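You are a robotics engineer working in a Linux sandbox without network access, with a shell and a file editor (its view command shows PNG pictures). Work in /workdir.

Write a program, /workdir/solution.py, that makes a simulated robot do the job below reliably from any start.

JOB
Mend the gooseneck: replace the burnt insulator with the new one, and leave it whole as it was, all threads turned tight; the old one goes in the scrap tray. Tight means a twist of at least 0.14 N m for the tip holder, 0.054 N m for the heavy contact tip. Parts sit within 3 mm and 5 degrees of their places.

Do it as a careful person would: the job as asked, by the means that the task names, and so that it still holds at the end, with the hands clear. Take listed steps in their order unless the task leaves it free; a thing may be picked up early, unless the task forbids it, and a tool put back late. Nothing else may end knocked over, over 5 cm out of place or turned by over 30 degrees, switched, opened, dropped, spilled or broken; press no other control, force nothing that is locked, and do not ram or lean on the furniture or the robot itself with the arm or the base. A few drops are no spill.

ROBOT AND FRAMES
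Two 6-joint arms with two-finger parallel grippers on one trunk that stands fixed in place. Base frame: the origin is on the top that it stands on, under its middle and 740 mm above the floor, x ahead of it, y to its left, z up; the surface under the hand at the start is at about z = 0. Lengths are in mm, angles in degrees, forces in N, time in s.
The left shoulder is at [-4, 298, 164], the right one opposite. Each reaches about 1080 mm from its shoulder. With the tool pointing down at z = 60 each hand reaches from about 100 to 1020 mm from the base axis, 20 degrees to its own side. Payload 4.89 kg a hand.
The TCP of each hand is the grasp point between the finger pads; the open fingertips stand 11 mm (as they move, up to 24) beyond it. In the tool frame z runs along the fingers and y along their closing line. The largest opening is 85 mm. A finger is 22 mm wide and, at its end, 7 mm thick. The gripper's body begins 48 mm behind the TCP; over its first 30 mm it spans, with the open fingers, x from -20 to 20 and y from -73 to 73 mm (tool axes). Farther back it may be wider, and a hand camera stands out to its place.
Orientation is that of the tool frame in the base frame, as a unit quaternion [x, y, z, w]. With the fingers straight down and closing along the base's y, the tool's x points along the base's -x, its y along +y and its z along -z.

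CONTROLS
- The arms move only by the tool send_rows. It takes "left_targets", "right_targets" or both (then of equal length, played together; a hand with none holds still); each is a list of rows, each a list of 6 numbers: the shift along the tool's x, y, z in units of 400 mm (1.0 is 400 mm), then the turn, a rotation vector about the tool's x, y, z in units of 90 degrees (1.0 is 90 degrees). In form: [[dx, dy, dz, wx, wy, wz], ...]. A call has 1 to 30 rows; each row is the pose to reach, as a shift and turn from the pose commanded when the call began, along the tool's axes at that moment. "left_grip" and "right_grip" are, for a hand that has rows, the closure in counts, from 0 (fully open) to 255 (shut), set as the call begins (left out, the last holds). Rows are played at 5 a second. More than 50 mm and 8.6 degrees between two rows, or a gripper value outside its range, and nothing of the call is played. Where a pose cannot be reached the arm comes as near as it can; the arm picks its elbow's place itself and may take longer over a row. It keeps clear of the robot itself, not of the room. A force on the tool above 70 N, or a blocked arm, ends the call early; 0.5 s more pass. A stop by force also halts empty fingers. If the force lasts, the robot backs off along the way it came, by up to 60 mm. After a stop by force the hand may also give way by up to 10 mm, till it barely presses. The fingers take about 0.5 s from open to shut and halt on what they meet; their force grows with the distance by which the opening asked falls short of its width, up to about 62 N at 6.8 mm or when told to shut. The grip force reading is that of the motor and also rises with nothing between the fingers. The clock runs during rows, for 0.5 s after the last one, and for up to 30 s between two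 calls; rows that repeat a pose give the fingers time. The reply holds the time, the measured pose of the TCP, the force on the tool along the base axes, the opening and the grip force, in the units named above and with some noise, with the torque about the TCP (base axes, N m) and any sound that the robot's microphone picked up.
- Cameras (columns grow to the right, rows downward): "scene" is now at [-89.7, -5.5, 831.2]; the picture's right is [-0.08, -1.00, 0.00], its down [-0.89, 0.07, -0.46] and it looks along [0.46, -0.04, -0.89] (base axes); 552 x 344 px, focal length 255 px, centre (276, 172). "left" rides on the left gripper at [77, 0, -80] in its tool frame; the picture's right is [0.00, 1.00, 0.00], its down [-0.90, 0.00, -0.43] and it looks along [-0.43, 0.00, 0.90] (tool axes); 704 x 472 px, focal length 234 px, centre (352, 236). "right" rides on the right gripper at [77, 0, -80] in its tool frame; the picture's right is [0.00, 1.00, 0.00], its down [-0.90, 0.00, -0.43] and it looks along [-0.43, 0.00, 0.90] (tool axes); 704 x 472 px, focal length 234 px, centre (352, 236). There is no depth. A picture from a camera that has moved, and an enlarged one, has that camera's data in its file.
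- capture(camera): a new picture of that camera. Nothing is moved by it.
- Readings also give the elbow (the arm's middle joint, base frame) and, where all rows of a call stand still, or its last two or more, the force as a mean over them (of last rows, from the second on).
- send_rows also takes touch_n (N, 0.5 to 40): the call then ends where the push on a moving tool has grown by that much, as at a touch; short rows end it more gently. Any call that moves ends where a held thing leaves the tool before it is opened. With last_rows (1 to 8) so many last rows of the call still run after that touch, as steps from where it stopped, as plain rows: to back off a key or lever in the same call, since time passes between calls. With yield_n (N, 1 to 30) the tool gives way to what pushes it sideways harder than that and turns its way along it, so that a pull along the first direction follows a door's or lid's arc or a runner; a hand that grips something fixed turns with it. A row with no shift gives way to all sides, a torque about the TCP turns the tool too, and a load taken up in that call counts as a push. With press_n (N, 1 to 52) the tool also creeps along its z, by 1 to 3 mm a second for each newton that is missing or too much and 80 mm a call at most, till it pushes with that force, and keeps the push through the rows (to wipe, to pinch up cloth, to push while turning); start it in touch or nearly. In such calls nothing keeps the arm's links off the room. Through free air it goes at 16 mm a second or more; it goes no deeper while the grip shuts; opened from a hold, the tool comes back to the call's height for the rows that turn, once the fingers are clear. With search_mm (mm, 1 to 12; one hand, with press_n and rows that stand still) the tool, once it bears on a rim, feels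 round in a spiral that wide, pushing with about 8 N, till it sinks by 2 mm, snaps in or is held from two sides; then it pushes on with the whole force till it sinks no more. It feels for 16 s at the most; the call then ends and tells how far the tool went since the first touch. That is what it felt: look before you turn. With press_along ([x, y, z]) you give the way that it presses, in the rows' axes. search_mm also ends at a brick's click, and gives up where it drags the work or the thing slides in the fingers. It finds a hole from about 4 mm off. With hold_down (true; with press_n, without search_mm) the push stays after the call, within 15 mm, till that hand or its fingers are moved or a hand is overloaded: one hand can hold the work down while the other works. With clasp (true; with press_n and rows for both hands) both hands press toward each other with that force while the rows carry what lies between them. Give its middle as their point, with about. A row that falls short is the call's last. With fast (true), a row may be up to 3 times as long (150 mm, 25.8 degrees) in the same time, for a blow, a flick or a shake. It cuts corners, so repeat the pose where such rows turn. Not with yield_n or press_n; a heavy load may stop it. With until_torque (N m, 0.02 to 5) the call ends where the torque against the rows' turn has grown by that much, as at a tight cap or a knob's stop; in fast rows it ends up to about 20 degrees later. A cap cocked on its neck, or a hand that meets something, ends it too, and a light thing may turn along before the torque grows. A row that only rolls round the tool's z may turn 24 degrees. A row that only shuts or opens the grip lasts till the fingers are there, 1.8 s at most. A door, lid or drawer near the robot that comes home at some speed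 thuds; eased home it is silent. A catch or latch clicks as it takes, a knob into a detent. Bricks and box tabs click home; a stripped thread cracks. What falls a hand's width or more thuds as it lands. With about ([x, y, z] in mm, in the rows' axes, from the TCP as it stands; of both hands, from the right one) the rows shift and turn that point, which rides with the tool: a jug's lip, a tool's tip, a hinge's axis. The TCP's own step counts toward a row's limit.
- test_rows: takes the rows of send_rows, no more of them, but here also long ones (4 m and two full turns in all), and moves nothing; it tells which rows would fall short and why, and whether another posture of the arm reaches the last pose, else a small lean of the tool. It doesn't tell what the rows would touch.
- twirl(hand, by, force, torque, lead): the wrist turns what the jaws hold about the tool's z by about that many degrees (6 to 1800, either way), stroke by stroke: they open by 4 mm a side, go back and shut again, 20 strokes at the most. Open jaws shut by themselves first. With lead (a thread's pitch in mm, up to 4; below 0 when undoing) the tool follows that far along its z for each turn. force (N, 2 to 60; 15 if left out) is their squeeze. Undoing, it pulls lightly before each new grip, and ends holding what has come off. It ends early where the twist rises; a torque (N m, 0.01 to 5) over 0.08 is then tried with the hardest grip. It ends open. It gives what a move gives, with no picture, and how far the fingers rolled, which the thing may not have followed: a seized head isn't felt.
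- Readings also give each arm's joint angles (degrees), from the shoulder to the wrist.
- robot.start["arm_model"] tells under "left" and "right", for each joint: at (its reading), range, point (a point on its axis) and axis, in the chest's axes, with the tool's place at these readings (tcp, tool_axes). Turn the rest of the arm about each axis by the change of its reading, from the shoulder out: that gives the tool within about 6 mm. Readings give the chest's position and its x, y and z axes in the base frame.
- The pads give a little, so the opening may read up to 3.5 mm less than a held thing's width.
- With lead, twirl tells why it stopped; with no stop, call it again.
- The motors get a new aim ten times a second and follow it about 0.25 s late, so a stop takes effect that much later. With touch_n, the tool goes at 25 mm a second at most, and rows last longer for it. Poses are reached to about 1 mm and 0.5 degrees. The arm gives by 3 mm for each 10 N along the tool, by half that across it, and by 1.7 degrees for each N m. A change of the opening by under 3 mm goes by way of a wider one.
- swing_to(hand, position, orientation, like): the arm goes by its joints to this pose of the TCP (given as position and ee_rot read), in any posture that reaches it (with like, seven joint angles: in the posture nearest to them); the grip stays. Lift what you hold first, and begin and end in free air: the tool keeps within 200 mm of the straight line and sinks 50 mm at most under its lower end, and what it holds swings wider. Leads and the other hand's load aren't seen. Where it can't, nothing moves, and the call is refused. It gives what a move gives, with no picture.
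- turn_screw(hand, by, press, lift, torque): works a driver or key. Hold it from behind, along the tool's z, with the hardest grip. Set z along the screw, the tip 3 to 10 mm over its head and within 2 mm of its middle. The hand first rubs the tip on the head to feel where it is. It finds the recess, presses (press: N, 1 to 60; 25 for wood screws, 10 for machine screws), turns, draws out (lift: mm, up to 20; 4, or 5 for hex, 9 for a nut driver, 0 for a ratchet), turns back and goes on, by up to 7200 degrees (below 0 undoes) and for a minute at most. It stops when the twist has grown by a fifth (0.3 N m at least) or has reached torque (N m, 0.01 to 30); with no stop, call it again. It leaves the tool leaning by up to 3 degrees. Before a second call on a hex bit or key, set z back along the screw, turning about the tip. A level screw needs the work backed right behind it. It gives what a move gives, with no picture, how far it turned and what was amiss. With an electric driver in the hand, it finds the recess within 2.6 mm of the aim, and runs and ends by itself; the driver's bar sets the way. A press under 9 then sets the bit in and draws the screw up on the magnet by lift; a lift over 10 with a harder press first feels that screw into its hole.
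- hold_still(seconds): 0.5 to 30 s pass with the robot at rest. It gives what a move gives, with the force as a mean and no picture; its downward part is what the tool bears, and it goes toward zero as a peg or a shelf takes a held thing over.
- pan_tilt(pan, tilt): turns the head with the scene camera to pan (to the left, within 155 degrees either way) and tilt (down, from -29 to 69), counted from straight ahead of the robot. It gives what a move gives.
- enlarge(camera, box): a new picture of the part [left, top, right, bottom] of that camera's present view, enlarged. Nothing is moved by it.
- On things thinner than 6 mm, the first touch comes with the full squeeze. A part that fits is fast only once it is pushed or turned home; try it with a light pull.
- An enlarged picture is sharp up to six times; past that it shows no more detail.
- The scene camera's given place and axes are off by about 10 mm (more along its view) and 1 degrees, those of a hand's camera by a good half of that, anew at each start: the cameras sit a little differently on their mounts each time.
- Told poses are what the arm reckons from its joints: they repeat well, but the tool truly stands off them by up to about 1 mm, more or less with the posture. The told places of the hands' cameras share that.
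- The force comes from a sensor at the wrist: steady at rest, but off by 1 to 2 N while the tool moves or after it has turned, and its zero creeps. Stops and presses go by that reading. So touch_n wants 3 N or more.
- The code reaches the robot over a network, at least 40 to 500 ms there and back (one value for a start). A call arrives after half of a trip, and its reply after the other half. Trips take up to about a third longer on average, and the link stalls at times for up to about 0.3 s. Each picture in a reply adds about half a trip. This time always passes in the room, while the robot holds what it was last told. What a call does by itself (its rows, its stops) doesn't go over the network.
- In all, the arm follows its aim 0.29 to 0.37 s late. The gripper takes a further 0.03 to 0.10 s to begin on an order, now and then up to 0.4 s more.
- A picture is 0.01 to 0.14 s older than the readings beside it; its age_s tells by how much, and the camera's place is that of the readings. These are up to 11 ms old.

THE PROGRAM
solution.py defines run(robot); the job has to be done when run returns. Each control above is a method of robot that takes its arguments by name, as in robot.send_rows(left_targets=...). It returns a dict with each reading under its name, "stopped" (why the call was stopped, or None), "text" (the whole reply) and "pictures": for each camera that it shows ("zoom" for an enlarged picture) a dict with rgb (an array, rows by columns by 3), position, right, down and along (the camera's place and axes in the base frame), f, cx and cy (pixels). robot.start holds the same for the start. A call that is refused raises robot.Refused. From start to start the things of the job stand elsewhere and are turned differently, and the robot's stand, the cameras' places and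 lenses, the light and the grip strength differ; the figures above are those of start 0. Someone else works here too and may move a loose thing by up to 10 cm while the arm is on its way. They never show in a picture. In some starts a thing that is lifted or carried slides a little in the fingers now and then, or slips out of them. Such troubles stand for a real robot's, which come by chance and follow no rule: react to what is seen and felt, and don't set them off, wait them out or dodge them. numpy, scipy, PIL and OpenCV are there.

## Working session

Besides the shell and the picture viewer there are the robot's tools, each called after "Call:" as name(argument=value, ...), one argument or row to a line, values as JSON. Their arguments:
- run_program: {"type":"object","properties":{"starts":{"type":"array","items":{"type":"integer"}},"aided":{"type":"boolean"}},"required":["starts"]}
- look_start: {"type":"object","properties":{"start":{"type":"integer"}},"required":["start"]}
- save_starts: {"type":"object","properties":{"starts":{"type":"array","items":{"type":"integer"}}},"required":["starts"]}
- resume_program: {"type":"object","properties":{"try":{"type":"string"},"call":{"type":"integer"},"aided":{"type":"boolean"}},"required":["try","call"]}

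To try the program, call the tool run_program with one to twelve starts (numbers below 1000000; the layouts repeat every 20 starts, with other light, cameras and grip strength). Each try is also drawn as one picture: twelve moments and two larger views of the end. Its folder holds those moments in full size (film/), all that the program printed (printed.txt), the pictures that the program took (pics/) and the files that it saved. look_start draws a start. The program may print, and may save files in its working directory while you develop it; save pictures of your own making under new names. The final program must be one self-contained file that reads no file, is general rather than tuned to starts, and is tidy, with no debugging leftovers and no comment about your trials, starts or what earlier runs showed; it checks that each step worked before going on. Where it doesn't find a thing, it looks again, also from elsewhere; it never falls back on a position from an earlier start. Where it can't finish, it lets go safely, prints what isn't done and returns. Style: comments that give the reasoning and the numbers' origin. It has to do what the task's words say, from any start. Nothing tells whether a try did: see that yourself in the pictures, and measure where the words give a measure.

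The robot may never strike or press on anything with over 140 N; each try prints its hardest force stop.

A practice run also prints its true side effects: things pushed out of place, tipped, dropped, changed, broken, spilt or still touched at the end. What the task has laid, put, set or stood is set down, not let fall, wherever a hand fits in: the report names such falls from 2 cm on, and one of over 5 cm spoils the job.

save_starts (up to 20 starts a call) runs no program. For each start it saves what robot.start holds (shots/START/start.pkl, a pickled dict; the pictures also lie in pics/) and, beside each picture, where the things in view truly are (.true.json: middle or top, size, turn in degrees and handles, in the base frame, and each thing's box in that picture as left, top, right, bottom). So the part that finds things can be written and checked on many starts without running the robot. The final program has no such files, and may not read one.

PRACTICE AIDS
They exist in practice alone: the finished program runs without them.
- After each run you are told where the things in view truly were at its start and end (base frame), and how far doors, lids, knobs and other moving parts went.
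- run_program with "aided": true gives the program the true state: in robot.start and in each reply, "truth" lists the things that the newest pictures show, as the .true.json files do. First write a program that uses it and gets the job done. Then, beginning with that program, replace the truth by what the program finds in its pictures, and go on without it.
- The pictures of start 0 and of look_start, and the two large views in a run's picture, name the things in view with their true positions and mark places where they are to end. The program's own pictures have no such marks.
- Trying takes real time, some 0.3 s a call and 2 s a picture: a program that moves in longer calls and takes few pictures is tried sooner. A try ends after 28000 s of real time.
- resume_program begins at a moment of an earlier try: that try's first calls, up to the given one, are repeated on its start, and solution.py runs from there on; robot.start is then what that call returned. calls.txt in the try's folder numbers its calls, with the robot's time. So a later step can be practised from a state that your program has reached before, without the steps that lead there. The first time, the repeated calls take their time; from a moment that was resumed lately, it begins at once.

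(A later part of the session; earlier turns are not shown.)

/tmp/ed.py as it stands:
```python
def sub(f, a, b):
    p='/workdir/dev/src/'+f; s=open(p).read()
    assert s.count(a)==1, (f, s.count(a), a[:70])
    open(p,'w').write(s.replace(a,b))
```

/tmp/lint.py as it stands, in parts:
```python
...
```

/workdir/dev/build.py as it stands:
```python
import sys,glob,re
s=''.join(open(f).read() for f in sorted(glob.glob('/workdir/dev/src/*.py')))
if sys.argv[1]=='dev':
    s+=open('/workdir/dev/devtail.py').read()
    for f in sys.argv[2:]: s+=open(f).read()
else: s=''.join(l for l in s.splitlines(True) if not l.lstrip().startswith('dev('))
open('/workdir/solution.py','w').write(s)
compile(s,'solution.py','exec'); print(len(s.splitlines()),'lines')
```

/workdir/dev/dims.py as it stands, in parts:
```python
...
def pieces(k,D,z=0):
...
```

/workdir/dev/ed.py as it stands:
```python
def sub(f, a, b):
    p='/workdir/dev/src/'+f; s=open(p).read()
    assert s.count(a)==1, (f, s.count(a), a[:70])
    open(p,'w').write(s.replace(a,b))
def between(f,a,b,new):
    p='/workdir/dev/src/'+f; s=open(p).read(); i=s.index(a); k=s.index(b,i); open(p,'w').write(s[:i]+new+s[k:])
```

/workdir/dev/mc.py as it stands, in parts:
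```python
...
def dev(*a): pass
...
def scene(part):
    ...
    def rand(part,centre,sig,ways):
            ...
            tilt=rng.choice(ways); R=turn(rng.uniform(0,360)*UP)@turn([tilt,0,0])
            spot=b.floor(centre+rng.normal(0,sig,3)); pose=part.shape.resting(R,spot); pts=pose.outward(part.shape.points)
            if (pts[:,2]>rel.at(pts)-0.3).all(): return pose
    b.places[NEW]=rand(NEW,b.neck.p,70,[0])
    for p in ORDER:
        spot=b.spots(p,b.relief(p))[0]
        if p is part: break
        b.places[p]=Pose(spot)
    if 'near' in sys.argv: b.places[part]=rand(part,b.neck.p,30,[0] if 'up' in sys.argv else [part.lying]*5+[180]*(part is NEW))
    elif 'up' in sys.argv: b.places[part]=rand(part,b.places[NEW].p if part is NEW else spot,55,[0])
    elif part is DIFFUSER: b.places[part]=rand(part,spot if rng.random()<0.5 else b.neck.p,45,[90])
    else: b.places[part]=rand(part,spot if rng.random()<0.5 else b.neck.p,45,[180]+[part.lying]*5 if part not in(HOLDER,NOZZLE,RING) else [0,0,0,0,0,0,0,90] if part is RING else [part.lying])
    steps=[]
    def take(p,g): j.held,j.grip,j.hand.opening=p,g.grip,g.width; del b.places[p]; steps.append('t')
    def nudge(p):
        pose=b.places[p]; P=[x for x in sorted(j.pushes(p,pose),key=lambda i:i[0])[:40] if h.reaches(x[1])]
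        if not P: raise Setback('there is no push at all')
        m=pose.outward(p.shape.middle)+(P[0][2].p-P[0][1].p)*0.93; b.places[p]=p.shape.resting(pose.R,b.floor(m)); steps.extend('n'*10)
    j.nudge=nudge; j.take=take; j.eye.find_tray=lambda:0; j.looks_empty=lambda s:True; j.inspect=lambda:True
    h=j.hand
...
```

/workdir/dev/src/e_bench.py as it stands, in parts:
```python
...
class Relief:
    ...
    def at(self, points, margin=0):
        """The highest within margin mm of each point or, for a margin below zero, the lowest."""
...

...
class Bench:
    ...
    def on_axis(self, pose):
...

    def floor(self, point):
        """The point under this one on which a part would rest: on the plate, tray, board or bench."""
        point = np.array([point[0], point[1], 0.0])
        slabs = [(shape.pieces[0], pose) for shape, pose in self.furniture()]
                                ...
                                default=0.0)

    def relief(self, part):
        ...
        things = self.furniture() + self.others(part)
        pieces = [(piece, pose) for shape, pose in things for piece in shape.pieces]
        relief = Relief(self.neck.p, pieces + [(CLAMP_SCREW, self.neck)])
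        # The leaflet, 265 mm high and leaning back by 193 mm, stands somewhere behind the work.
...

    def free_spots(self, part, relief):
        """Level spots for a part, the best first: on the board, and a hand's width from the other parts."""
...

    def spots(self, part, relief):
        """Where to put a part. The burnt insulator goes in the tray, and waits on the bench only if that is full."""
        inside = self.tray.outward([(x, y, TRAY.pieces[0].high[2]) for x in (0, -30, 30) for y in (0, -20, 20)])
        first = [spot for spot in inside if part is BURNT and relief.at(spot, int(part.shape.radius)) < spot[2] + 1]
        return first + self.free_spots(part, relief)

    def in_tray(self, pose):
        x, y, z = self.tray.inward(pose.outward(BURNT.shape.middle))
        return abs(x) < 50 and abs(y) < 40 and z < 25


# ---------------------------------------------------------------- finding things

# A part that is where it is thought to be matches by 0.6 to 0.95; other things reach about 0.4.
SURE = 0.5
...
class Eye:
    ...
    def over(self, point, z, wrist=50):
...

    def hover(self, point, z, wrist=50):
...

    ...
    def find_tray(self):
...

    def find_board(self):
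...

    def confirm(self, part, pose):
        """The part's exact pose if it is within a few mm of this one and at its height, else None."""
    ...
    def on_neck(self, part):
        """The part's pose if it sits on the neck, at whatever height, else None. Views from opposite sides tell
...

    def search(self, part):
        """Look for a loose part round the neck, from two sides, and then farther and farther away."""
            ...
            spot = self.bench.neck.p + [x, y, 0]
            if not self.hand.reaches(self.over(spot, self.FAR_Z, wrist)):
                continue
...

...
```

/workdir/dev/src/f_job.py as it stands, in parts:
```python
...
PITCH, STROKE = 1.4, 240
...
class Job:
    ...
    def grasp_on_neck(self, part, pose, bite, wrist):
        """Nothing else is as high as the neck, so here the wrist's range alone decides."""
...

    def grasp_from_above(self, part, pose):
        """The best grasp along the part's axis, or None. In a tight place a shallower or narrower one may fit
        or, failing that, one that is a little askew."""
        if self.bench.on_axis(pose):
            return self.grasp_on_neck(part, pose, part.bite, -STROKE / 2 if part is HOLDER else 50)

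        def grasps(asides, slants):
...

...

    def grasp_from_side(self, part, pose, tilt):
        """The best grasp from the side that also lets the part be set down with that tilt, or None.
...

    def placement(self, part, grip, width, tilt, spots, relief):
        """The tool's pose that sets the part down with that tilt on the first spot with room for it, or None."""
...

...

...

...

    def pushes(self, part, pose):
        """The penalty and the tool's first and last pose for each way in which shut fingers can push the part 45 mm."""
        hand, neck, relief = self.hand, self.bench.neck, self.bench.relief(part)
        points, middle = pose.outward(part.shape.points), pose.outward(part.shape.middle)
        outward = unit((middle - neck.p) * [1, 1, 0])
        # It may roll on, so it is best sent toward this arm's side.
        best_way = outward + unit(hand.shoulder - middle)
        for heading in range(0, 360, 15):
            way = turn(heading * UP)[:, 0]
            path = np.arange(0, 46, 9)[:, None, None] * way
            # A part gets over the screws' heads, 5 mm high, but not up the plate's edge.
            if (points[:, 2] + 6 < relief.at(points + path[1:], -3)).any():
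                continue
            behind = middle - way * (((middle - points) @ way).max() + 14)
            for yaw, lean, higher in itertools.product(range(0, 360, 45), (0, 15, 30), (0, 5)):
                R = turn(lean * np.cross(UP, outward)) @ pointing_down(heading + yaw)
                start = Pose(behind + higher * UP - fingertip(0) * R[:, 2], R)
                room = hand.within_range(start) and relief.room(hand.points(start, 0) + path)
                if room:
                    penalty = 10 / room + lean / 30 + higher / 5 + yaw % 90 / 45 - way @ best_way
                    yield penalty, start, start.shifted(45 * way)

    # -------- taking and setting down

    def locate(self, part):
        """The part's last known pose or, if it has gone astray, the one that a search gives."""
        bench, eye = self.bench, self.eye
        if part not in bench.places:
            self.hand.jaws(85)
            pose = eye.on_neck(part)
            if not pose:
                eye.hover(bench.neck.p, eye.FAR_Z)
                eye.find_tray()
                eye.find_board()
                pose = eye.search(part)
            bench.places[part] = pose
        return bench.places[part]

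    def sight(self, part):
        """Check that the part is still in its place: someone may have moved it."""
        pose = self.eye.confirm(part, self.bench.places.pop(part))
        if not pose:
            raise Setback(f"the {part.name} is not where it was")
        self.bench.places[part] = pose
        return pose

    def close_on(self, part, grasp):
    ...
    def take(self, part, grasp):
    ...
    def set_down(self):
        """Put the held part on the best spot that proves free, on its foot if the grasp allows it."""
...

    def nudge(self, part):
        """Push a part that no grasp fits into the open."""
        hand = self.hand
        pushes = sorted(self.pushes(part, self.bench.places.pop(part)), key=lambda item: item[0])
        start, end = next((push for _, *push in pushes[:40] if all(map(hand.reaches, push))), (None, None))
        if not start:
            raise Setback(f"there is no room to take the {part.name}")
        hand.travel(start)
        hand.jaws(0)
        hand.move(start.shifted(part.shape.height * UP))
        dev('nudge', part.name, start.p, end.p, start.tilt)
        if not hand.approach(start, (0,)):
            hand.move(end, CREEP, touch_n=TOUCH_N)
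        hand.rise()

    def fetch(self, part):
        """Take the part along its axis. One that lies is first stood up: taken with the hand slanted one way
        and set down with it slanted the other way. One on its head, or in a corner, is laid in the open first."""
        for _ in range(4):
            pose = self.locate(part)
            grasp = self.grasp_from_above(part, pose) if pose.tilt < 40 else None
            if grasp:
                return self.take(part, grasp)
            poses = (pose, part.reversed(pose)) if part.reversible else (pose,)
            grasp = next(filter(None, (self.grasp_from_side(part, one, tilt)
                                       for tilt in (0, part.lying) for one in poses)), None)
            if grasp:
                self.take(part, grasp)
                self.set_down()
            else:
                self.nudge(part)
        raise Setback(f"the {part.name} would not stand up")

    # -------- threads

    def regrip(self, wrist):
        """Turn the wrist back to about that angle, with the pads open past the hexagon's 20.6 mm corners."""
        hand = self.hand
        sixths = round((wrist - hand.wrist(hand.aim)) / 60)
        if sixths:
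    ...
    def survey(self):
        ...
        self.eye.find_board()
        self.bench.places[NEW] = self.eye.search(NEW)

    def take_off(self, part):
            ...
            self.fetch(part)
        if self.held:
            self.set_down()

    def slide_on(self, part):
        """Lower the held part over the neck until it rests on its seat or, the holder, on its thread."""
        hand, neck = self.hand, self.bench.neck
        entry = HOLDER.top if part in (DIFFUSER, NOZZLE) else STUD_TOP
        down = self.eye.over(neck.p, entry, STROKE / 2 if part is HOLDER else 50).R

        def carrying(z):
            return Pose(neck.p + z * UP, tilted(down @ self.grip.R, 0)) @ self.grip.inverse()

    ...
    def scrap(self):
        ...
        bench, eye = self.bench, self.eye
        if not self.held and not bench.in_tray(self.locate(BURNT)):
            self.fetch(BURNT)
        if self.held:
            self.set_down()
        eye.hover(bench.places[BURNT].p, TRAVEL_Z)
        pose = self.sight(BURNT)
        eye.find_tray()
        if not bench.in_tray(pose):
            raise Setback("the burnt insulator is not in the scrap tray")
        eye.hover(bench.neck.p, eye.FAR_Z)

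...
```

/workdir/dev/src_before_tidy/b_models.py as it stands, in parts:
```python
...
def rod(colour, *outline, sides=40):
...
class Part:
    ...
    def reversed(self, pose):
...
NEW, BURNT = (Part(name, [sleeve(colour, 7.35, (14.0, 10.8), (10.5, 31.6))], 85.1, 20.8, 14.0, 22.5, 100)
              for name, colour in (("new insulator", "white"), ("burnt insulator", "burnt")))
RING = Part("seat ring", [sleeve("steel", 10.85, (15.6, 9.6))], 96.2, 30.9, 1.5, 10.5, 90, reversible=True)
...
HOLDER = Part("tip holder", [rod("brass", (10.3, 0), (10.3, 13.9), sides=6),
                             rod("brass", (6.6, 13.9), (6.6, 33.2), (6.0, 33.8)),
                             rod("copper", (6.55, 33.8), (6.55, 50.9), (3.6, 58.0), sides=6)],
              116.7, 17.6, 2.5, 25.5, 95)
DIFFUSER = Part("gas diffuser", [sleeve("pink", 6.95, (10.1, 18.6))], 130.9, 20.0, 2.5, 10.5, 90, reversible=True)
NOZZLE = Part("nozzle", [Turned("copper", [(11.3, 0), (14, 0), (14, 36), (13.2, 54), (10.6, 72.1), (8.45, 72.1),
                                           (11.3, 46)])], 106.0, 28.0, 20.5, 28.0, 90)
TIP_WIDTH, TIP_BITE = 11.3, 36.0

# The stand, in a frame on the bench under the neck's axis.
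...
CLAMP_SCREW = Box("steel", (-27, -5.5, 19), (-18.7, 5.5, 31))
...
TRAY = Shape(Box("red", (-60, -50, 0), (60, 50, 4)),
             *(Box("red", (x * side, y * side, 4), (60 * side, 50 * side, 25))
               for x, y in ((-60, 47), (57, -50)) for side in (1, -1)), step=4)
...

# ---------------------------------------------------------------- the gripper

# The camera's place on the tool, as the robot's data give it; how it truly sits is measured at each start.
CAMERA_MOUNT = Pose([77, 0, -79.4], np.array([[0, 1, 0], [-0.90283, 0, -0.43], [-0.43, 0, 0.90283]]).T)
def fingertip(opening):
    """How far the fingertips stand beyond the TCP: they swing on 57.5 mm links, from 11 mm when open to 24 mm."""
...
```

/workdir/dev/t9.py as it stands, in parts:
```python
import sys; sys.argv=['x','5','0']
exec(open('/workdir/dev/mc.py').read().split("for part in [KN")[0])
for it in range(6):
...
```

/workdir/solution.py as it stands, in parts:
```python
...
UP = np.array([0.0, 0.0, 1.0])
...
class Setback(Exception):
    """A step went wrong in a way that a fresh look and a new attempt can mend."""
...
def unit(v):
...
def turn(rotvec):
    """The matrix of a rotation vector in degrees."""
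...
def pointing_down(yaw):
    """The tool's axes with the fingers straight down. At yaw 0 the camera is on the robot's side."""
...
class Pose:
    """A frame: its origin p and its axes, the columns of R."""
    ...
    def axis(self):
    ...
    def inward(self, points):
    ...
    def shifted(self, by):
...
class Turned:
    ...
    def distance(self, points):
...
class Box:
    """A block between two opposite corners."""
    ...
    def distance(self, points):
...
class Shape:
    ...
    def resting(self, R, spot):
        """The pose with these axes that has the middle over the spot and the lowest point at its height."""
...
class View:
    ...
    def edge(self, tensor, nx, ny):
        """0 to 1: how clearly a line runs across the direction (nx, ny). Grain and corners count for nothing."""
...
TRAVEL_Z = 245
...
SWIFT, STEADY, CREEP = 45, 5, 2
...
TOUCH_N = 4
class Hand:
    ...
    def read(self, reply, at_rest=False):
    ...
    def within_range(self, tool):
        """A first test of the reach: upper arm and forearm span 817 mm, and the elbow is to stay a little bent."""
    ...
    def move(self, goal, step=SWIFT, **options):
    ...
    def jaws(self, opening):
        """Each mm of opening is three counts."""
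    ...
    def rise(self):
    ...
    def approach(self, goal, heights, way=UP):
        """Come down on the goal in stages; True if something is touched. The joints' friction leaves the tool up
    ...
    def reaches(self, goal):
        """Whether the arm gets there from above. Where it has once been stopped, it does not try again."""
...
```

```bash
cd /workdir && cp -r dev/src dev/src_v1 && cat > /tmp/e.py <<'EOF'
exec(open('/workdir/dev/ed.py').read())
sub('b_models.py','''TIP_WIDTH, TIP_BITE = 11.3, 36.0
''','''PARTS = NOZZLE, DIFFUSER, HOLDER, RING, BURNT, NEW
TIP_WIDTH, TIP_BITE = 11.3, 36.0
''')
sub('b_models.py','''# ---------------------------------------------------------------- the gripper

''','''# ---------------------------------------------------------------- the robot

# The foot and bracket of the scene camera's mast, in the base frame.
MAST = rod("dark", (58, 0), (58, 50)), Box("dark", (-150, -28, 0), (74, 28, 105))

''')
sub('e_bench.py','''pieces + [(CLAMP_SCREW, self.neck)])''','''pieces + [(CLAMP_SCREW, self.neck)] + [(piece, Pose()) for piece in MAST])''')
sub('e_bench.py','''    def floor(self, point):
''','''    def neighbours(self, part):
        """The loose parts that leave less than an open finger's 30 mm beside this one, the nearest first."""
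        points = self.places[part].outward(part.shape.points)
        gaps = {other: other.shape.distance(pose.inward(points)).min()
                for other, pose in self.places.items() if other is not part and not self.on_axis(pose)}
        return sorted((other for other in gaps if gaps[other] < 30), key=gaps.get)

    def floor(self, point):
''')
between('e_bench.py','    def spots(self, part, relief):','\n\n# ---------------------------------------------------------------- finding','''    def spots(self, part, relief):
        """Where to put a part. The burnt insulator goes in the tray, but waits outside while another part is in it."""
        spots = self.free_spots(part, relief)
        if part is not BURNT or any(self.in_tray(other) for other in self.places if other is not part):
            return spots
        inside = self.tray.outward([(x, y, TRAY.pieces[0].high[2]) for x in (0, -30, 30) for y in (0, -20, 20)])
        return [spot for spot in inside if relief.at(spot, int(part.shape.radius)) < spot[2] + 1] + spots

    def in_tray(self, part):
        """The tray measures 114 by 94 mm inside."""
        x, y, z = self.tray.inward(self.places[part].outward(part.shape.middle))
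        return abs(x) < 57 and abs(y) < 47 and z < TRAY.height
''')
between('e_bench.py','    def search(self, part):','            if not self.hand.reaches(self.over(spot, self.FAR_Z, wrist)):','''    def search(self, part, near):
        """Look for a loose part near that point, then round the neck, and then farther and farther away."""
        offsets = ((0, -60, -130), (0, 0, 50), (-120, -60, -40), (0, -250, 50), (0, 250, 50), (160, 0, 50),
                   (0, -420, -130), (160, -350, 50), (160, 300, 50), (0, 60, 140))
        dismissed = []
        for spot, wrist in [(near * [1, 1, 0], 50)] + [(self.bench.neck.p + [x, y, 0], w) for x, y, w in offsets]:
''')
sub('f_job.py','self.eye.search(NEW)','self.eye.search(NEW, self.bench.neck.p)')
between('f_job.py','    def locate(self, part):','    def sight(self, part):','''    def locate(self, part):
        """The part's pose. Every part that has gone astray is searched for first, since it may be in the way."""
        bench, eye = self.bench, self.eye
        found = []
        while lost := next((one for one in PARTS if one not in bench.places), None):
            near = self.hand.aim.p
            self.hand.jaws(85)
            pose = eye.on_neck(lost)
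            if not pose:
                eye.hover(bench.neck.p, eye.FAR_Z)
                eye.find_tray()
                eye.find_board()
                pose = eye.search(lost, near)
            bench.places[lost] = pose
            found.append(lost)
            # In falling it may have knocked others aside.
            for other in bench.neighbours(lost):
                if other not in found and (pose := eye.confirm(other, bench.places.pop(other))):
                    bench.places[other] = pose
        return bench.places[part]

''')
sub('f_job.py','''        if self.bench.on_axis(pose):
            return self.grasp_on_neck(part, pose, part.bite, -STROKE / 2 if part is HOLDER else 50)
''','''        if pose.tilt > 40:
            return None
        if self.bench.on_axis(pose):
            return self.grasp_on_neck(part, pose, part.bite, -STROKE / 2 if part is HOLDER else 50)
''')
sub('f_job.py','''    def placement(self, part, grip,''','''    def any_grasp(self, part, pose):
        """A grasp with which the part can be stood up or, failing that, at least laid somewhere else, or None."""
        poses = (pose, part.reversed(pose)) if part.reversible else (pose,)
        from_side = (self.grasp_from_side(part, one, tilt) for tilt in (0, part.lying) for one in poses)
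        return self.grasp_from_above(part, pose) or next(filter(None, from_side), None)

    def placement(self, part, grip,''')
between('f_job.py','    def pushes(self, part, pose):','    # -------- taking and setting down','''    def pushes(self, part, pose):
        """The penalty and the tool's first and last pose for each way in which shut fingers can shift the part."""
        hand, neck, relief = self.hand, self.bench.neck, self.bench.relief(part)
        points, middle = pose.outward(part.shape.points), pose.outward(part.shape.middle)
        # Aimed 2 mm under the part's top, the fingertips press on it with about 7 N.
        crest = points[points[:, 2] > points[:, 2].max() - 0.5].mean(0) - 2 * UP
        outward = unit((middle - neck.p) * [1, 1, 0])
        # It may roll on, so it is best sent toward this arm's side.
        best_way = outward + unit(hand.shoulder - middle)

        def strokes(way):
            """The penalty, the fingertips' first place and their travel: from behind the part or, where a wall
            leaves no room there, on top of it, to roll or drag it out."""
            # A part gets over the screws' heads, 5 mm high, but not up the plate's edge.
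            free = next((far for far in range(0, 45, 9)
                         if (points[:, 2] + 6 < relief.at(points + (far + 9) * way, -1)).any()), 45)
            if free >= 18:
                yield 2 - free / 22, middle - way * (((middle - points) @ way).max() + 14), min(free + 8, 45)
                for back in (8, 3, -3):
                    yield 6 - back / 5 + 5 * abs(way @ pose.axis), crest - back * way, 20

        for heading in range(0, 360, 15):
            way = turn(heading * UP)[:, 0]
            choices = itertools.product(strokes(way), range(0, 360, 45), (0, 15, 30), (0, 5))
            for (penalty, first, travel), yaw, lean, higher in choices:
                R = turn(lean * np.cross(UP, outward)) @ pointing_down(heading + yaw)
                start = Pose(first + min(higher, crest[2] - first[2]) * UP - fingertip(0) * R[:, 2], R)
                path = np.linspace(0, travel, 6)[:, None, None] * way
                room = hand.within_range(start) and relief.room(hand.points(start, 0) + path)
                if room:
                    penalty += 10 / room + lean / 30 + higher / 5 + yaw % 90 / 45 - way @ best_way
                    yield penalty, start, start.shifted(travel * way)

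''')
between('f_job.py','    def nudge(self, part):','    # -------- threads','''    def nudge(self, part):
        """Shift a part that no grasp fits toward the open. False if there is no room even for that."""
        hand = self.hand
        pushes = sorted(self.pushes(part, self.bench.places[part]), key=lambda item: item[0])
        start, end = next((push for _, *push in pushes[:40] if all(map(hand.reaches, push))), (None, None))
        if not start:
            return False
        del self.bench.places[part]
        hand.travel(start)
        hand.jaws(0)
        hand.move(start.shifted(part.shape.height * UP))
        dev('nudge', part.name, start.p, end.p, start.tilt)
        if not hand.approach(start, (5,)):
            hand.move(start, CREEP)
            hand.move(end, CREEP, touch_n=2 * TOUCH_N)
        hand.rise()
        return True

    def rearrange(self, part):
        """Bring a part nearer to being taken along its axis. One that lies is stood up: taken with the hand slanted
        one way and set down with it slanted the other way. One on its head, or in a corner, is laid in the open.
        If other parts hem it in, one of those is moved instead."""
        crowd = [part] + self.bench.neighbours(part)
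        for one in crowd:
            if grasp := self.any_grasp(one, self.bench.places[one]):
                self.take(one, grasp)
                return self.set_down()
        if not any(map(self.nudge, crowd)):
            del self.bench.places[part]
            raise Setback(f"there is no room to take the {part.name}")

    def fetch(self, part):
        for _ in range(5):
            if grasp := self.grasp_from_above(part, self.locate(part)):
                return self.take(part, grasp)
            self.rearrange(part)
        raise Setback(f"the {part.name} would not stand up")

''')
sub('f_job.py','''        if not self.held and not bench.in_tray(self.locate(BURNT)):
            self.fetch(BURNT)
        if self.held:
            self.set_down()
        eye.hover(bench.places[BURNT].p, TRAVEL_Z)
        pose = self.sight(BURNT)
        eye.find_tray()
        if not bench.in_tray(pose):
''','''        if self.held:
            self.set_down()
        self.locate(BURNT)
        if not bench.in_tray(BURNT):
            self.fetch(BURNT)
            self.set_down()
        eye.hover(bench.places[BURNT].p, TRAVEL_Z)
        self.sight(BURNT)
        eye.find_tray()
        if not bench.in_tray(BURNT):
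''')
EOF
python /tmp/e.py && python - <<'EOF'
p='/workdir/dev/mc.py'; s=open(p).read()
s=s.replace("""        if not P: raise Setback('there is no push at all')
        m=pose.outward(p.shape.middle)+(P[0][2].p-P[0][1].p)*0.93; b.places[p]=p.shape.resting(pose.R,b.floor(m)); steps.extend('n'*10)
""","""        if not P: return False
        d=P[0][2].p-P[0][1].p; drag=abs(np.linalg.norm(d)-20)<.1
        m=pose.outward(p.shape.middle)+(d*0.5 if drag else d-8*unit(d)); b.places[p]=p.shape.resting(pose.R,b.floor(m)); steps.extend('n'*(100 if drag else 10))
        return True
""")
s=s.replace("""    if 'near' in sys.argv:""","""    if 'tray' in sys.argv:
        if part is not BURNT: b.places[BURNT]=Pose(b.tray.p+[0,0,4])
        while True:
            b.places[part]=rand(part,b.tray.p,40,[0] if part is RING else [part.lying])
            if b.in_tray(part): break
    elif 'near' in sys.argv:""")
open(p,'w').write(s)
EOF
python dev/build.py final; awk 'length>120{print FILENAME": "FNR": "length": "$0}' solution.py; python /tmp/lint.py
(timeout 560 python dev/mc.py 1 10 v tray > /tmp/mc1.txt 2>&1 &) ; timeout 560 python dev/mc.py 2 10 v near > /tmp/mc2.txt 2>&1; cat /tmp/mc1.txt; echo; cat /tmp/mc2.txt
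```

```text
1642 lines
never used __matmul__
nozzle {4: 6, 3: 3, 103: 1} 9.7s 35.4
   [ 300. -100.] [-32. 105.  14.] [-0.92  0.39  0.  ] 311 iffuser would not
gas diffuser {4: 4, 3: 5, 'fail': 1} 16.0s 59.7
tip holder {104: 1, 4: 4, 3: 5} 9.5s 38.8
seat ring {2: 1, 102: 6, 1: 3} 18.1s 26.4

nozzle {2: 6, 3: 4} 3.5s 33.3
gas diffuser {3: 6, 2: 2, 12: 1, 13: 1} 9.5s 50.3
tip holder {2: 1, 3: 8, 13: 1} 9.1s 31.7
seat ring {3: 5, 2: 5} 6.9s 29.5
burnt insulator {2: 2, 3: 7, 13: 1} 9.2s 25.1
```

```bash
cd /workdir && cat > /tmp/e.py <<'EOF'
exec(open('/workdir/dev/ed.py').read())
sub('f_job.py','''                yield 2 - free / 22, middle - way * (((middle - points) @ way).max() + 14), min(free + 8, 45)
''','''                behind = middle - way * (((middle - points) @ way).max() + 14)
                for higher in (0, 5):
                    yield 2 - free / 22 + higher / 5, behind + higher * UP, min(free + 3, 45)
''')
sub('f_job.py','''            choices = itertools.product(strokes(way), range(0, 360, 45), (0, 15, 30), (0, 5))
            for (penalty, first, travel), yaw, lean, higher in choices:
''','''            for (penalty, first, travel), yaw, lean in itertools.product(strokes(way), range(0, 360, 45), (0, 15, 30)):
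''')
sub('f_job.py','first + min(higher, crest[2] - first[2]) * UP - fingertip','first - fingertip')
EOF
python /tmp/e.py; cat > dev/drop2.py <<'EOF'


# ---- test: let one part fall in mid-carry, and one into the tray
_plan = {}; _rng = []
_slide = Job.slide_on
def _drop_slide_on(self, part):
    hand = self.hand
    if not _rng:
        _rng.append(np.random.default_rng(int(abs(sum(self.robot.start['pictures']['scene']['position'])) * 1000)))
        a, b = [(NOZZLE, DIFFUSER, HOLDER, RING, NEW)[k] for k in _rng[0].permutation(5)[:2]]
        _plan.update({a: 'carry', b: 'tray'})
    r = _rng[0]
    mode = _plan.pop(part, None)
    if mode == 'carry':
        goal = self.eye.over(self.bench.neck.p, TRAVEL_Z)
        route = hand.route(hand.aim, goal, 10)
        hand.move(route[r.integers(len(route))])
    elif mode == 'tray':
        goal = self.eye.over(self.bench.tray.outward([r.choice([-34, 34]), r.uniform(-25, 25), 0]), 100)
        goal = Pose(goal.p, turn(turn(r.uniform(0, 360) * UP)[:, 0] * 20) @ goal.R)
        hand.travel(goal)
        hand.move(goal)
    if mode:
        dev('TESTDROP', part.name, mode, hand.pose.p)
        hand.jaws(hand.opening + 25)
        hand.rise()
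        hand.jaws(0)
        raise Setback(f'test drop {part.name} {mode}')
    return _slide(self, part)
Job.slide_on = _drop_slide_on
EOF
python dev/build.py dev dev/drop2.py
```

```text
1723 lines
```

Call:
run_program(
  starts=[60,61,63,64,66,69,70,73],
  aided=true,
)

```text
start 60: the program ran to its end; ended at 777 s after 590 calls; force stops 0; side effects: none; picture: runs/024_start60/film.png
truly, at the start (base frame, mm): new insulator middle [387.0, -167.0, 16.0], turned -149.0 degrees; nozzle seat ring middle [300.0, -100.0, 101.0], turned -90.0 degrees; heavy contact tip middle [300.0, -100.0, 159.0], turned -90.0 degrees; long nozzle middle [300.0, -100.0, 142.0], turned -90.0 degrees; burnt insulator middle [300.0, -100.0, 101.0], turned -90.0 degrees; neck scrap top [300.0, 40.0, 4.0], turned -90.0 degrees; leaflet middle [594.0, -200.0, 133.0], turned -98.0 degrees; knurled nut middle [500.0, 195.0, 8.0], turned -90.0 degrees; rubber spacer middle [445.0, 195.0, 6.0], turned -90.0 degrees; knurled nut middle [500.0, 250.0, 8.0], turned -90.0 degrees; rubber spacer middle [445.0, 250.0, 6.0], turned -90.0 degrees; scrap tray middle [300.0, 40.0, 13.0], turned -90.0 degrees; knurled nut middle [500.0, 305.0, 8.0], turned -90.0 degrees
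truly, at the end (base frame, mm): new insulator middle [300.0, -100.0, 101.0], turned 53.0 degrees; nozzle seat ring middle [341.0, 20.0, 9.0], turned -79.0 degrees; gas diffuser middle [321.0, -280.0, 23.0], turned -90.0 degrees; heavy contact tip middle [280.0, -221.0, 56.0], turned -30.0 degrees; long nozzle middle [380.0, -241.0, 49.0], turned -90.0 degrees; burnt insulator middle [301.0, 39.0, 20.0], turned -90.0 degrees; neck scrap top [300.0, 40.0, 4.0], turned -90.0 degrees; scrap tray middle [300.0, 40.0, 13.0], turned -90.0 degrees; rubber spacer middle [445.0, 195.0, 6.0], turned -90.0 degrees; knurled nut middle [500.0, 195.0, 8.0], turned -90.0 degrees; rubber spacer middle [445.0, 250.0, 6.0], turned -90.0 degrees; fan guard middle [315.0, 275.0, 9.0], turned -90.0 degrees; knurled nut middle [500.0, 250.0, 8.0], turned -90.0 degrees; parts board middle [325.0, -250.0, 7.0], turned -90.0 degrees; leaflet middle [594.0, -200.0, 133.0], turned -98.0 degrees; rubber spacer middle [445.0, 305.0, 6.0], turned -90.0 degrees
Setback: test drop new insulator carry
Setback: the seat ring is not where it was
Setback: test drop seat ring tray
Stopped: the seat ring was not found. Not done: put on the seat ring; put on the tip holder; tighten the contact tip; put on the gas diffuser; put on the nozzle; see that the burnt insulator is in the scrap tray

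start 61: the program ran to its end; ended at 725 s after 499 calls; force stops 0; side effects: none; picture: runs/024_start61/film.png
truly, at the start (base frame, mm): new insulator middle [234.0, -246.0, 29.0], turned 125.0 degrees; nozzle seat ring middle [300.0, -50.0, 101.0], turned -90.0 degrees; heavy contact tip middle [300.0, -50.0, 159.0], turned -90.0 degrees; long nozzle middle [300.0, -50.0, 142.0], turned -90.0 degrees; burnt insulator middle [300.0, -50.0, 101.0], turned -90.0 degrees; neck scrap top [300.0, 90.0, 4.0], turned -90.0 degrees; leaflet middle [584.0, -35.0, 133.0], turned -82.0 degrees; knurled nut middle [500.0, 245.0, 8.0], turned -90.0 degrees; rubber spacer middle [445.0, 245.0, 6.0], turned -90.0 degrees; scrap tray middle [300.0, 90.0, 13.0], turned -90.0 degrees; knurled nut middle [500.0, 300.0, 8.0], turned -90.0 degrees; rubber spacer middle [445.0, 300.0, 6.0], turned -90.0 degrees
truly, at the end (base frame, mm): new insulator middle [300.0, -50.0, 101.0], turned -104.0 degrees; nozzle seat ring middle [300.0, -50.0, 101.0], turned -119.0 degrees; heavy contact tip middle [300.0, -50.0, 159.0], turned 25.0 degrees; long nozzle middle [300.0, -50.0, 142.0], turned -87.0 degrees; burnt insulator middle [299.0, 90.0, 20.0], turned -90.0 degrees; neck scrap top [300.0, 90.0, 4.0], turned -90.0 degrees; scrap tray middle [300.0, 90.0, 13.0], turned -90.0 degrees; parts board middle [286.0, -206.0, 7.0], turned -90.0 degrees; leaflet middle [584.0, -35.0, 133.0], turned -82.0 degrees
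Setback: test drop new insulator tray
Setback: test drop nozzle carry
The gooseneck is mended and the burnt insulator is in the scrap tray.

start 63: the program ran to its end; ended at 963 s after 694 calls; force stops 0; side effects: none; picture: runs/024_start63/film.png
truly, at the start (base frame, mm): new insulator middle [244.0, -8.0, 16.0], turned 122.0 degrees; nozzle seat ring middle [300.0, -50.0, 101.0], turned -90.0 degrees; long nozzle middle [300.0, -50.0, 142.0], turned -90.0 degrees; burnt insulator middle [300.0, -50.0, 101.0], turned -90.0 degrees; neck scrap top [300.0, 90.0, 4.0], turned -90.0 degrees; leaflet middle [583.0, -94.0, 133.0], turned -82.0 degrees; knurled nut middle [500.0, 245.0, 8.0], turned -90.0 degrees; rubber spacer middle [445.0, 245.0, 6.0], turned -90.0 degrees; knurled nut middle [500.0, 300.0, 8.0], turned -90.0 degrees; rubber spacer middle [445.0, 300.0, 6.0], turned -90.0 degrees; parts board middle [325.0, -200.0, 7.0], turned -90.0 degrees; knurled nut middle [500.0, 355.0, 8.0], turned -90.0 degrees; rubber spacer middle [445.0, 355.0, 6.0], turned -90.0 degrees; knurled nut middle [500.0, 410.0, 8.0], turned -90.0 degrees
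truly, at the end (base frame, mm): new insulator middle [300.0, -50.0, 101.0], turned 115.0 degrees; nozzle seat ring middle [300.0, -50.0, 101.0], turned -99.0 degrees; heavy contact tip middle [300.0, -50.0, 159.0], turned 26.0 degrees; long nozzle middle [301.0, -50.0, 142.0], turned -89.0 degrees; burnt insulator middle [300.0, 88.0, 20.0], turned -162.0 degrees; neck scrap top [300.0, 90.0, 4.0], turned -90.0 degrees; scrap tray middle [300.0, 90.0, 13.0], turned -90.0 degrees; parts board middle [325.0, -200.0, 7.0], turned -90.0 degrees; leaflet middle [583.0, -94.0, 133.0], turned -82.0 degrees
Setback: test drop new insulator carry
Setback: test drop gas diffuser tray
Setback: the gas diffuser is not where it was
The gooseneck is mended and the burnt insulator is in the scrap tray.

start 64: the program ran to its end; ended at 790 s after 569 calls; force stops 0; side effects: none; picture: runs/024_start64/film.png
truly, at the start (base frame, mm): new insulator middle [147.0, -195.0, 16.0], turned -27.0 degrees; nozzle seat ring middle [250.0, -150.0, 101.0], turned -90.0 degrees; heavy contact tip middle [250.0, -150.0, 159.0], turned -90.0 degrees; long nozzle middle [250.0, -150.0, 142.0], turned -90.0 degrees; burnt insulator middle [250.0, -150.0, 101.0], turned -90.0 degrees; neck scrap top [250.0, -10.0, 4.0], turned -90.0 degrees; leaflet middle [502.0, -114.0, 133.0], turned -90.0 degrees; knurled nut middle [450.0, 145.0, 8.0], turned -90.0 degrees; scrap tray middle [250.0, -10.0, 13.0], turned -90.0 degrees; rubber spacer middle [395.0, 145.0, 6.0], turned -90.0 degrees
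truly, at the end (base frame, mm): new insulator middle [250.0, -150.0, 101.0], turned 34.0 degrees; nozzle seat ring middle [250.0, -150.0, 101.0], turned -85.0 degrees; gas diffuser middle [250.0, -150.0, 140.0], turned -88.0 degrees; tip holder middle [250.0, -150.0, 134.0], turned 15.0 degrees; heavy contact tip middle [250.0, -150.0, 159.0], turned 15.0 degrees; long nozzle middle [221.0, -23.0, 40.0], turned -85.0 degrees; burnt insulator middle [250.0, -10.0, 20.0], turned -79.0 degrees; neck scrap top [250.0, -10.0, 4.0], turned -90.0 degrees; scrap tray middle [250.0, -10.0, 13.0], turned -90.0 degrees; leaflet middle [502.0, -114.0, 133.0], turned -90.0 degrees; parts board middle [275.0, -300.0, 7.0], turned -90.0 degrees; rubber spacer middle [395.0, 145.0, 6.0], turned -90.0 degrees
Setback: the new insulator is not where it was
Setback: test drop tip holder carry
Setback: test drop nozzle tray
Stopped: the nozzle was not found. Not done: put on the nozzle; see that the burnt insulator is in the scrap tray

start 66: the program ran to its end; ended at 1093 s after 732 calls; force stops 0; side effects: none; picture: runs/024_start66/film.png
truly, at the start (base frame, mm): new insulator middle [306.0, -97.0, 24.0], turned 145.0 degrees; nozzle seat ring middle [300.0, -50.0, 101.0], turned -90.0 degrees; heavy contact tip middle [300.0, -50.0, 159.0], turned -90.0 degrees; long nozzle middle [300.0, -50.0, 142.0], turned -90.0 degrees; neck scrap top [300.0, 90.0, 4.0], turned -90.0 degrees; knurled nut middle [500.0, 245.0, 8.0], turned -90.0 degrees; knurled nut middle [500.0, 300.0, 8.0], turned -90.0 degrees; rubber spacer middle [445.0, 245.0, 6.0], turned -90.0 degrees; rubber spacer middle [445.0, 300.0, 6.0], turned -90.0 degrees; knurled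 nut middle [500.0, 355.0, 8.0], turned -90.0 degrees; rubber spacer middle [445.0, 355.0, 6.0], turned -90.0 degrees; knurled nut middle [500.0, 410.0, 8.0], turned -90.0 degrees; leaflet middle [584.0, -94.0, 133.0], turned -101.0 degrees; rubber spacer middle [445.0, 410.0, 6.0], turned -90.0 degrees; fan guard middle [315.0, 325.0, 9.0], turned -90.0 degrees; scrap tray middle [300.0, 90.0, 13.0], turned -90.0 degrees
truly, at the end (base frame, mm): new insulator middle [300.0, -50.0, 101.0], turned -1.0 degrees; nozzle seat ring middle [300.0, -50.0, 101.0], turned -100.0 degrees; gas diffuser middle [254.0, 88.0, 14.0], turned 122.0 degrees; tip holder middle [300.0, -50.0, 134.0], turned 26.0 degrees; long nozzle middle [380.0, -170.0, 49.0], turned -90.0 degrees; burnt insulator middle [300.0, 89.0, 20.0], turned -90.0 degrees; neck scrap top [300.0, 90.0, 4.0], turned -90.0 degrees; scrap tray middle [300.0, 90.0, 13.0], turned -90.0 degrees; rubber spacer middle [445.0, 245.0, 6.0], turned -90.0 degrees; fan guard middle [315.0, 325.0, 9.0], turned -90.0 degrees; rubber spacer middle [445.0, 300.0, 6.0], turned -90.0 degrees; knurled nut middle [500.0, 245.0, 8.0], turned -90.0 degrees; parts board middle [325.0, -200.0, 7.0], turned -90.0 degrees; knurled nut middle [500.0, 300.0, 8.0], turned -90.0 degrees; rubber spacer middle [445.0, 355.0, 6.0], turned -90.0 degrees; leaflet middle [584.0, -94.0, 133.0], turned -101.0 degrees
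Setback: test drop new insulator carry
Setback: test drop gas diffuser tray
Setback: the gas diffuser is not where it was
Setback: the gas diffuser is not where it was
Setback: the gas diffuser is not where it was
Setback: the gas diffuser is not where it was
Setback: the gas diffuser is not where it was
Setback: the gas diffuser is not where it was
Setback: the gas diffuser is not where it was
Stopped: one step went wrong again and again. Not done: put on the gas diffuser; put on the nozzle; see that the burnt insulator is in the scrap tray

start 69: the program ran to its end; ended at 803 s after 509 calls; force stops 0; side effects: none; picture: runs/024_start69/film.png
truly, at the start (base frame, mm): new insulator middle [373.0, -135.0, 16.0], turned -157.0 degrees; nozzle seat ring middle [300.0, -150.0, 101.0], turned -90.0 degrees; heavy contact tip middle [300.0, -150.0, 159.0], turned -90.0 degrees; long nozzle middle [300.0, -150.0, 142.0], turned -90.0 degrees; burnt insulator middle [300.0, -150.0, 101.0], turned -90.0 degrees; neck scrap top [300.0, -10.0, 4.0], turned -90.0 degrees; knurled nut middle [500.0, 145.0, 8.0], turned -90.0 degrees; leaflet middle [613.0, -173.0, 133.0], turned -94.0 degrees; rubber spacer middle [445.0, 145.0, 6.0], turned -90.0 degrees; parts board middle [325.0, -300.0, 7.0], turned -90.0 degrees; knurled nut middle [500.0, 200.0, 8.0], turned -90.0 degrees; rubber spacer middle [445.0, 200.0, 6.0], turned -90.0 degrees
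truly, at the end (base frame, mm): new insulator middle [300.0, -150.0, 101.0], turned -122.0 degrees; nozzle seat ring middle [299.0, -150.0, 101.0], turned 30.0 degrees; heavy contact tip middle [300.0, -150.0, 159.0], turned 20.0 degrees; long nozzle middle [300.0, -150.0, 142.0], turned -80.0 degrees; burnt insulator middle [295.0, -12.0, 20.0], turned -85.0 degrees; neck scrap top [300.0, -10.0, 4.0], turned -90.0 degrees; scrap tray middle [300.0, -10.0, 13.0], turned -90.0 degrees; parts board middle [325.0, -300.0, 7.0], turned -90.0 degrees; leaflet middle [613.0, -173.0, 133.0], turned -94.0 degrees
Setback: test drop seat ring carry
Setback: test drop gas diffuser tray
The gooseneck is mended and the burnt insulator is in the scrap tray.

start 70: the program ran to its end; ended at 855 s after 493 calls; force stops 0; side effects: none; picture: runs/024_start70/film.png
truly, at the start (base frame, mm): new insulator middle [318.0, -98.0, 16.0], turned 41.0 degrees; nozzle seat ring middle [250.0, -100.0, 101.0], turned -90.0 degrees; heavy contact tip middle [250.0, -100.0, 159.0], turned -90.0 degrees; long nozzle middle [250.0, -100.0, 142.0], turned -90.0 degrees; burnt insulator middle [250.0, -100.0, 101.0], turned -90.0 degrees; neck scrap top [250.0, 40.0, 4.0], turned -90.0 degrees; leaflet middle [540.0, -229.0, 133.0], turned -85.0 degrees; rubber spacer middle [395.0, 195.0, 6.0], turned -90.0 degrees; knurled nut middle [450.0, 195.0, 8.0], turned -90.0 degrees; scrap tray middle [250.0, 40.0, 13.0], turned -90.0 degrees
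truly, at the end (base frame, mm): new insulator middle [228.0, 23.0, 25.0], turned -18.0 degrees; nozzle seat ring middle [340.0, -30.0, 5.0], turned -80.0 degrees; gas diffuser middle [280.0, -270.0, 23.0], turned -79.0 degrees; heavy contact tip middle [229.0, -220.0, 56.0], turned -30.0 degrees; long nozzle middle [329.0, -220.0, 49.0], turned -80.0 degrees; burnt insulator middle [252.0, 41.0, 20.0], turned -80.0 degrees; neck scrap top [250.0, 40.0, 4.0], turned -90.0 degrees; scrap tray middle [250.0, 40.0, 13.0], turned -90.0 degrees; rubber spacer middle [395.0, 195.0, 6.0], turned -90.0 degrees; fan guard middle [265.0, 275.0, 9.0], turned -90.0 degrees; parts board middle [275.0, -250.0, 7.0], turned -90.0 degrees; knurled nut middle [450.0, 195.0, 8.0], turned -90.0 degrees; rubber spacer middle [395.0, 250.0, 6.0], turned -90.0 degrees; knurled nut middle [450.0, 250.0, 8.0], turned -90.0 degrees; rubber spacer middle [395.0, 305.0, 6.0], turned -90.0 degrees; leaflet middle [540.0, -229.0, 133.0], turned -85.0 degrees
Setback: test drop new insulator tray
Setback: the new insulator is not where it was
Setback: the new insulator is not where it was
Setback: the new insulator is not where it was
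Setback: the new insulator is not where it was
Setback: the new insulator is not where it was
Setback: the new insulator is not where it was
Setback: the new insulator is not where it was
Stopped: one step went wrong again and again. Not done: put on the new insulator; put on the seat ring; put on the tip holder; tighten the contact tip; put on the gas diffuser; put on the nozzle; see that the burnt insulator is in the scrap tray

start 73: the program ran to its end; ended at 942 s after 630 calls; force stops 0; side effects: none; picture: runs/024_start73/film.png
truly, at the start (base frame, mm): new insulator middle [355.0, -21.0, 16.0], turned 103.0 degrees; nozzle seat ring middle [300.0, -50.0, 101.0], turned -90.0 degrees; heavy contact tip middle [300.0, -50.0, 159.0], turned -90.0 degrees; long nozzle middle [300.0, -50.0, 142.0], turned -90.0 degrees; burnt insulator middle [300.0, -50.0, 101.0], turned -90.0 degrees; neck scrap top [300.0, 90.0, 4.0], turned -90.0 degrees; leaflet middle [562.0, -34.0, 133.0], turned -80.0 degrees; knurled nut middle [500.0, 245.0, 8.0], turned -90.0 degrees; rubber spacer middle [445.0, 245.0, 6.0], turned -90.0 degrees
truly, at the end (base frame, mm): new insulator middle [300.0, -50.0, 101.0], turned -67.0 degrees; nozzle seat ring middle [300.0, -50.0, 101.0], turned 123.0 degrees; heavy contact tip middle [300.0, -50.0, 159.0], turned 26.0 degrees; long nozzle middle [300.0, -51.0, 142.0], turned -8.0 degrees; burnt insulator middle [300.0, 89.0, 20.0], turned -43.0 degrees; neck scrap top [300.0, 90.0, 4.0], turned -90.0 degrees; scrap tray middle [300.0, 90.0, 13.0], turned -90.0 degrees; leaflet middle [562.0, -34.0, 133.0], turned -80.0 degrees; parts board middle [325.0, -200.0, 7.0], turned -90.0 degrees
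Setback: test drop seat ring carry
Setback: test drop nozzle tray
The gooseneck is mended and the burnt insulator is in the scrap tray.
```

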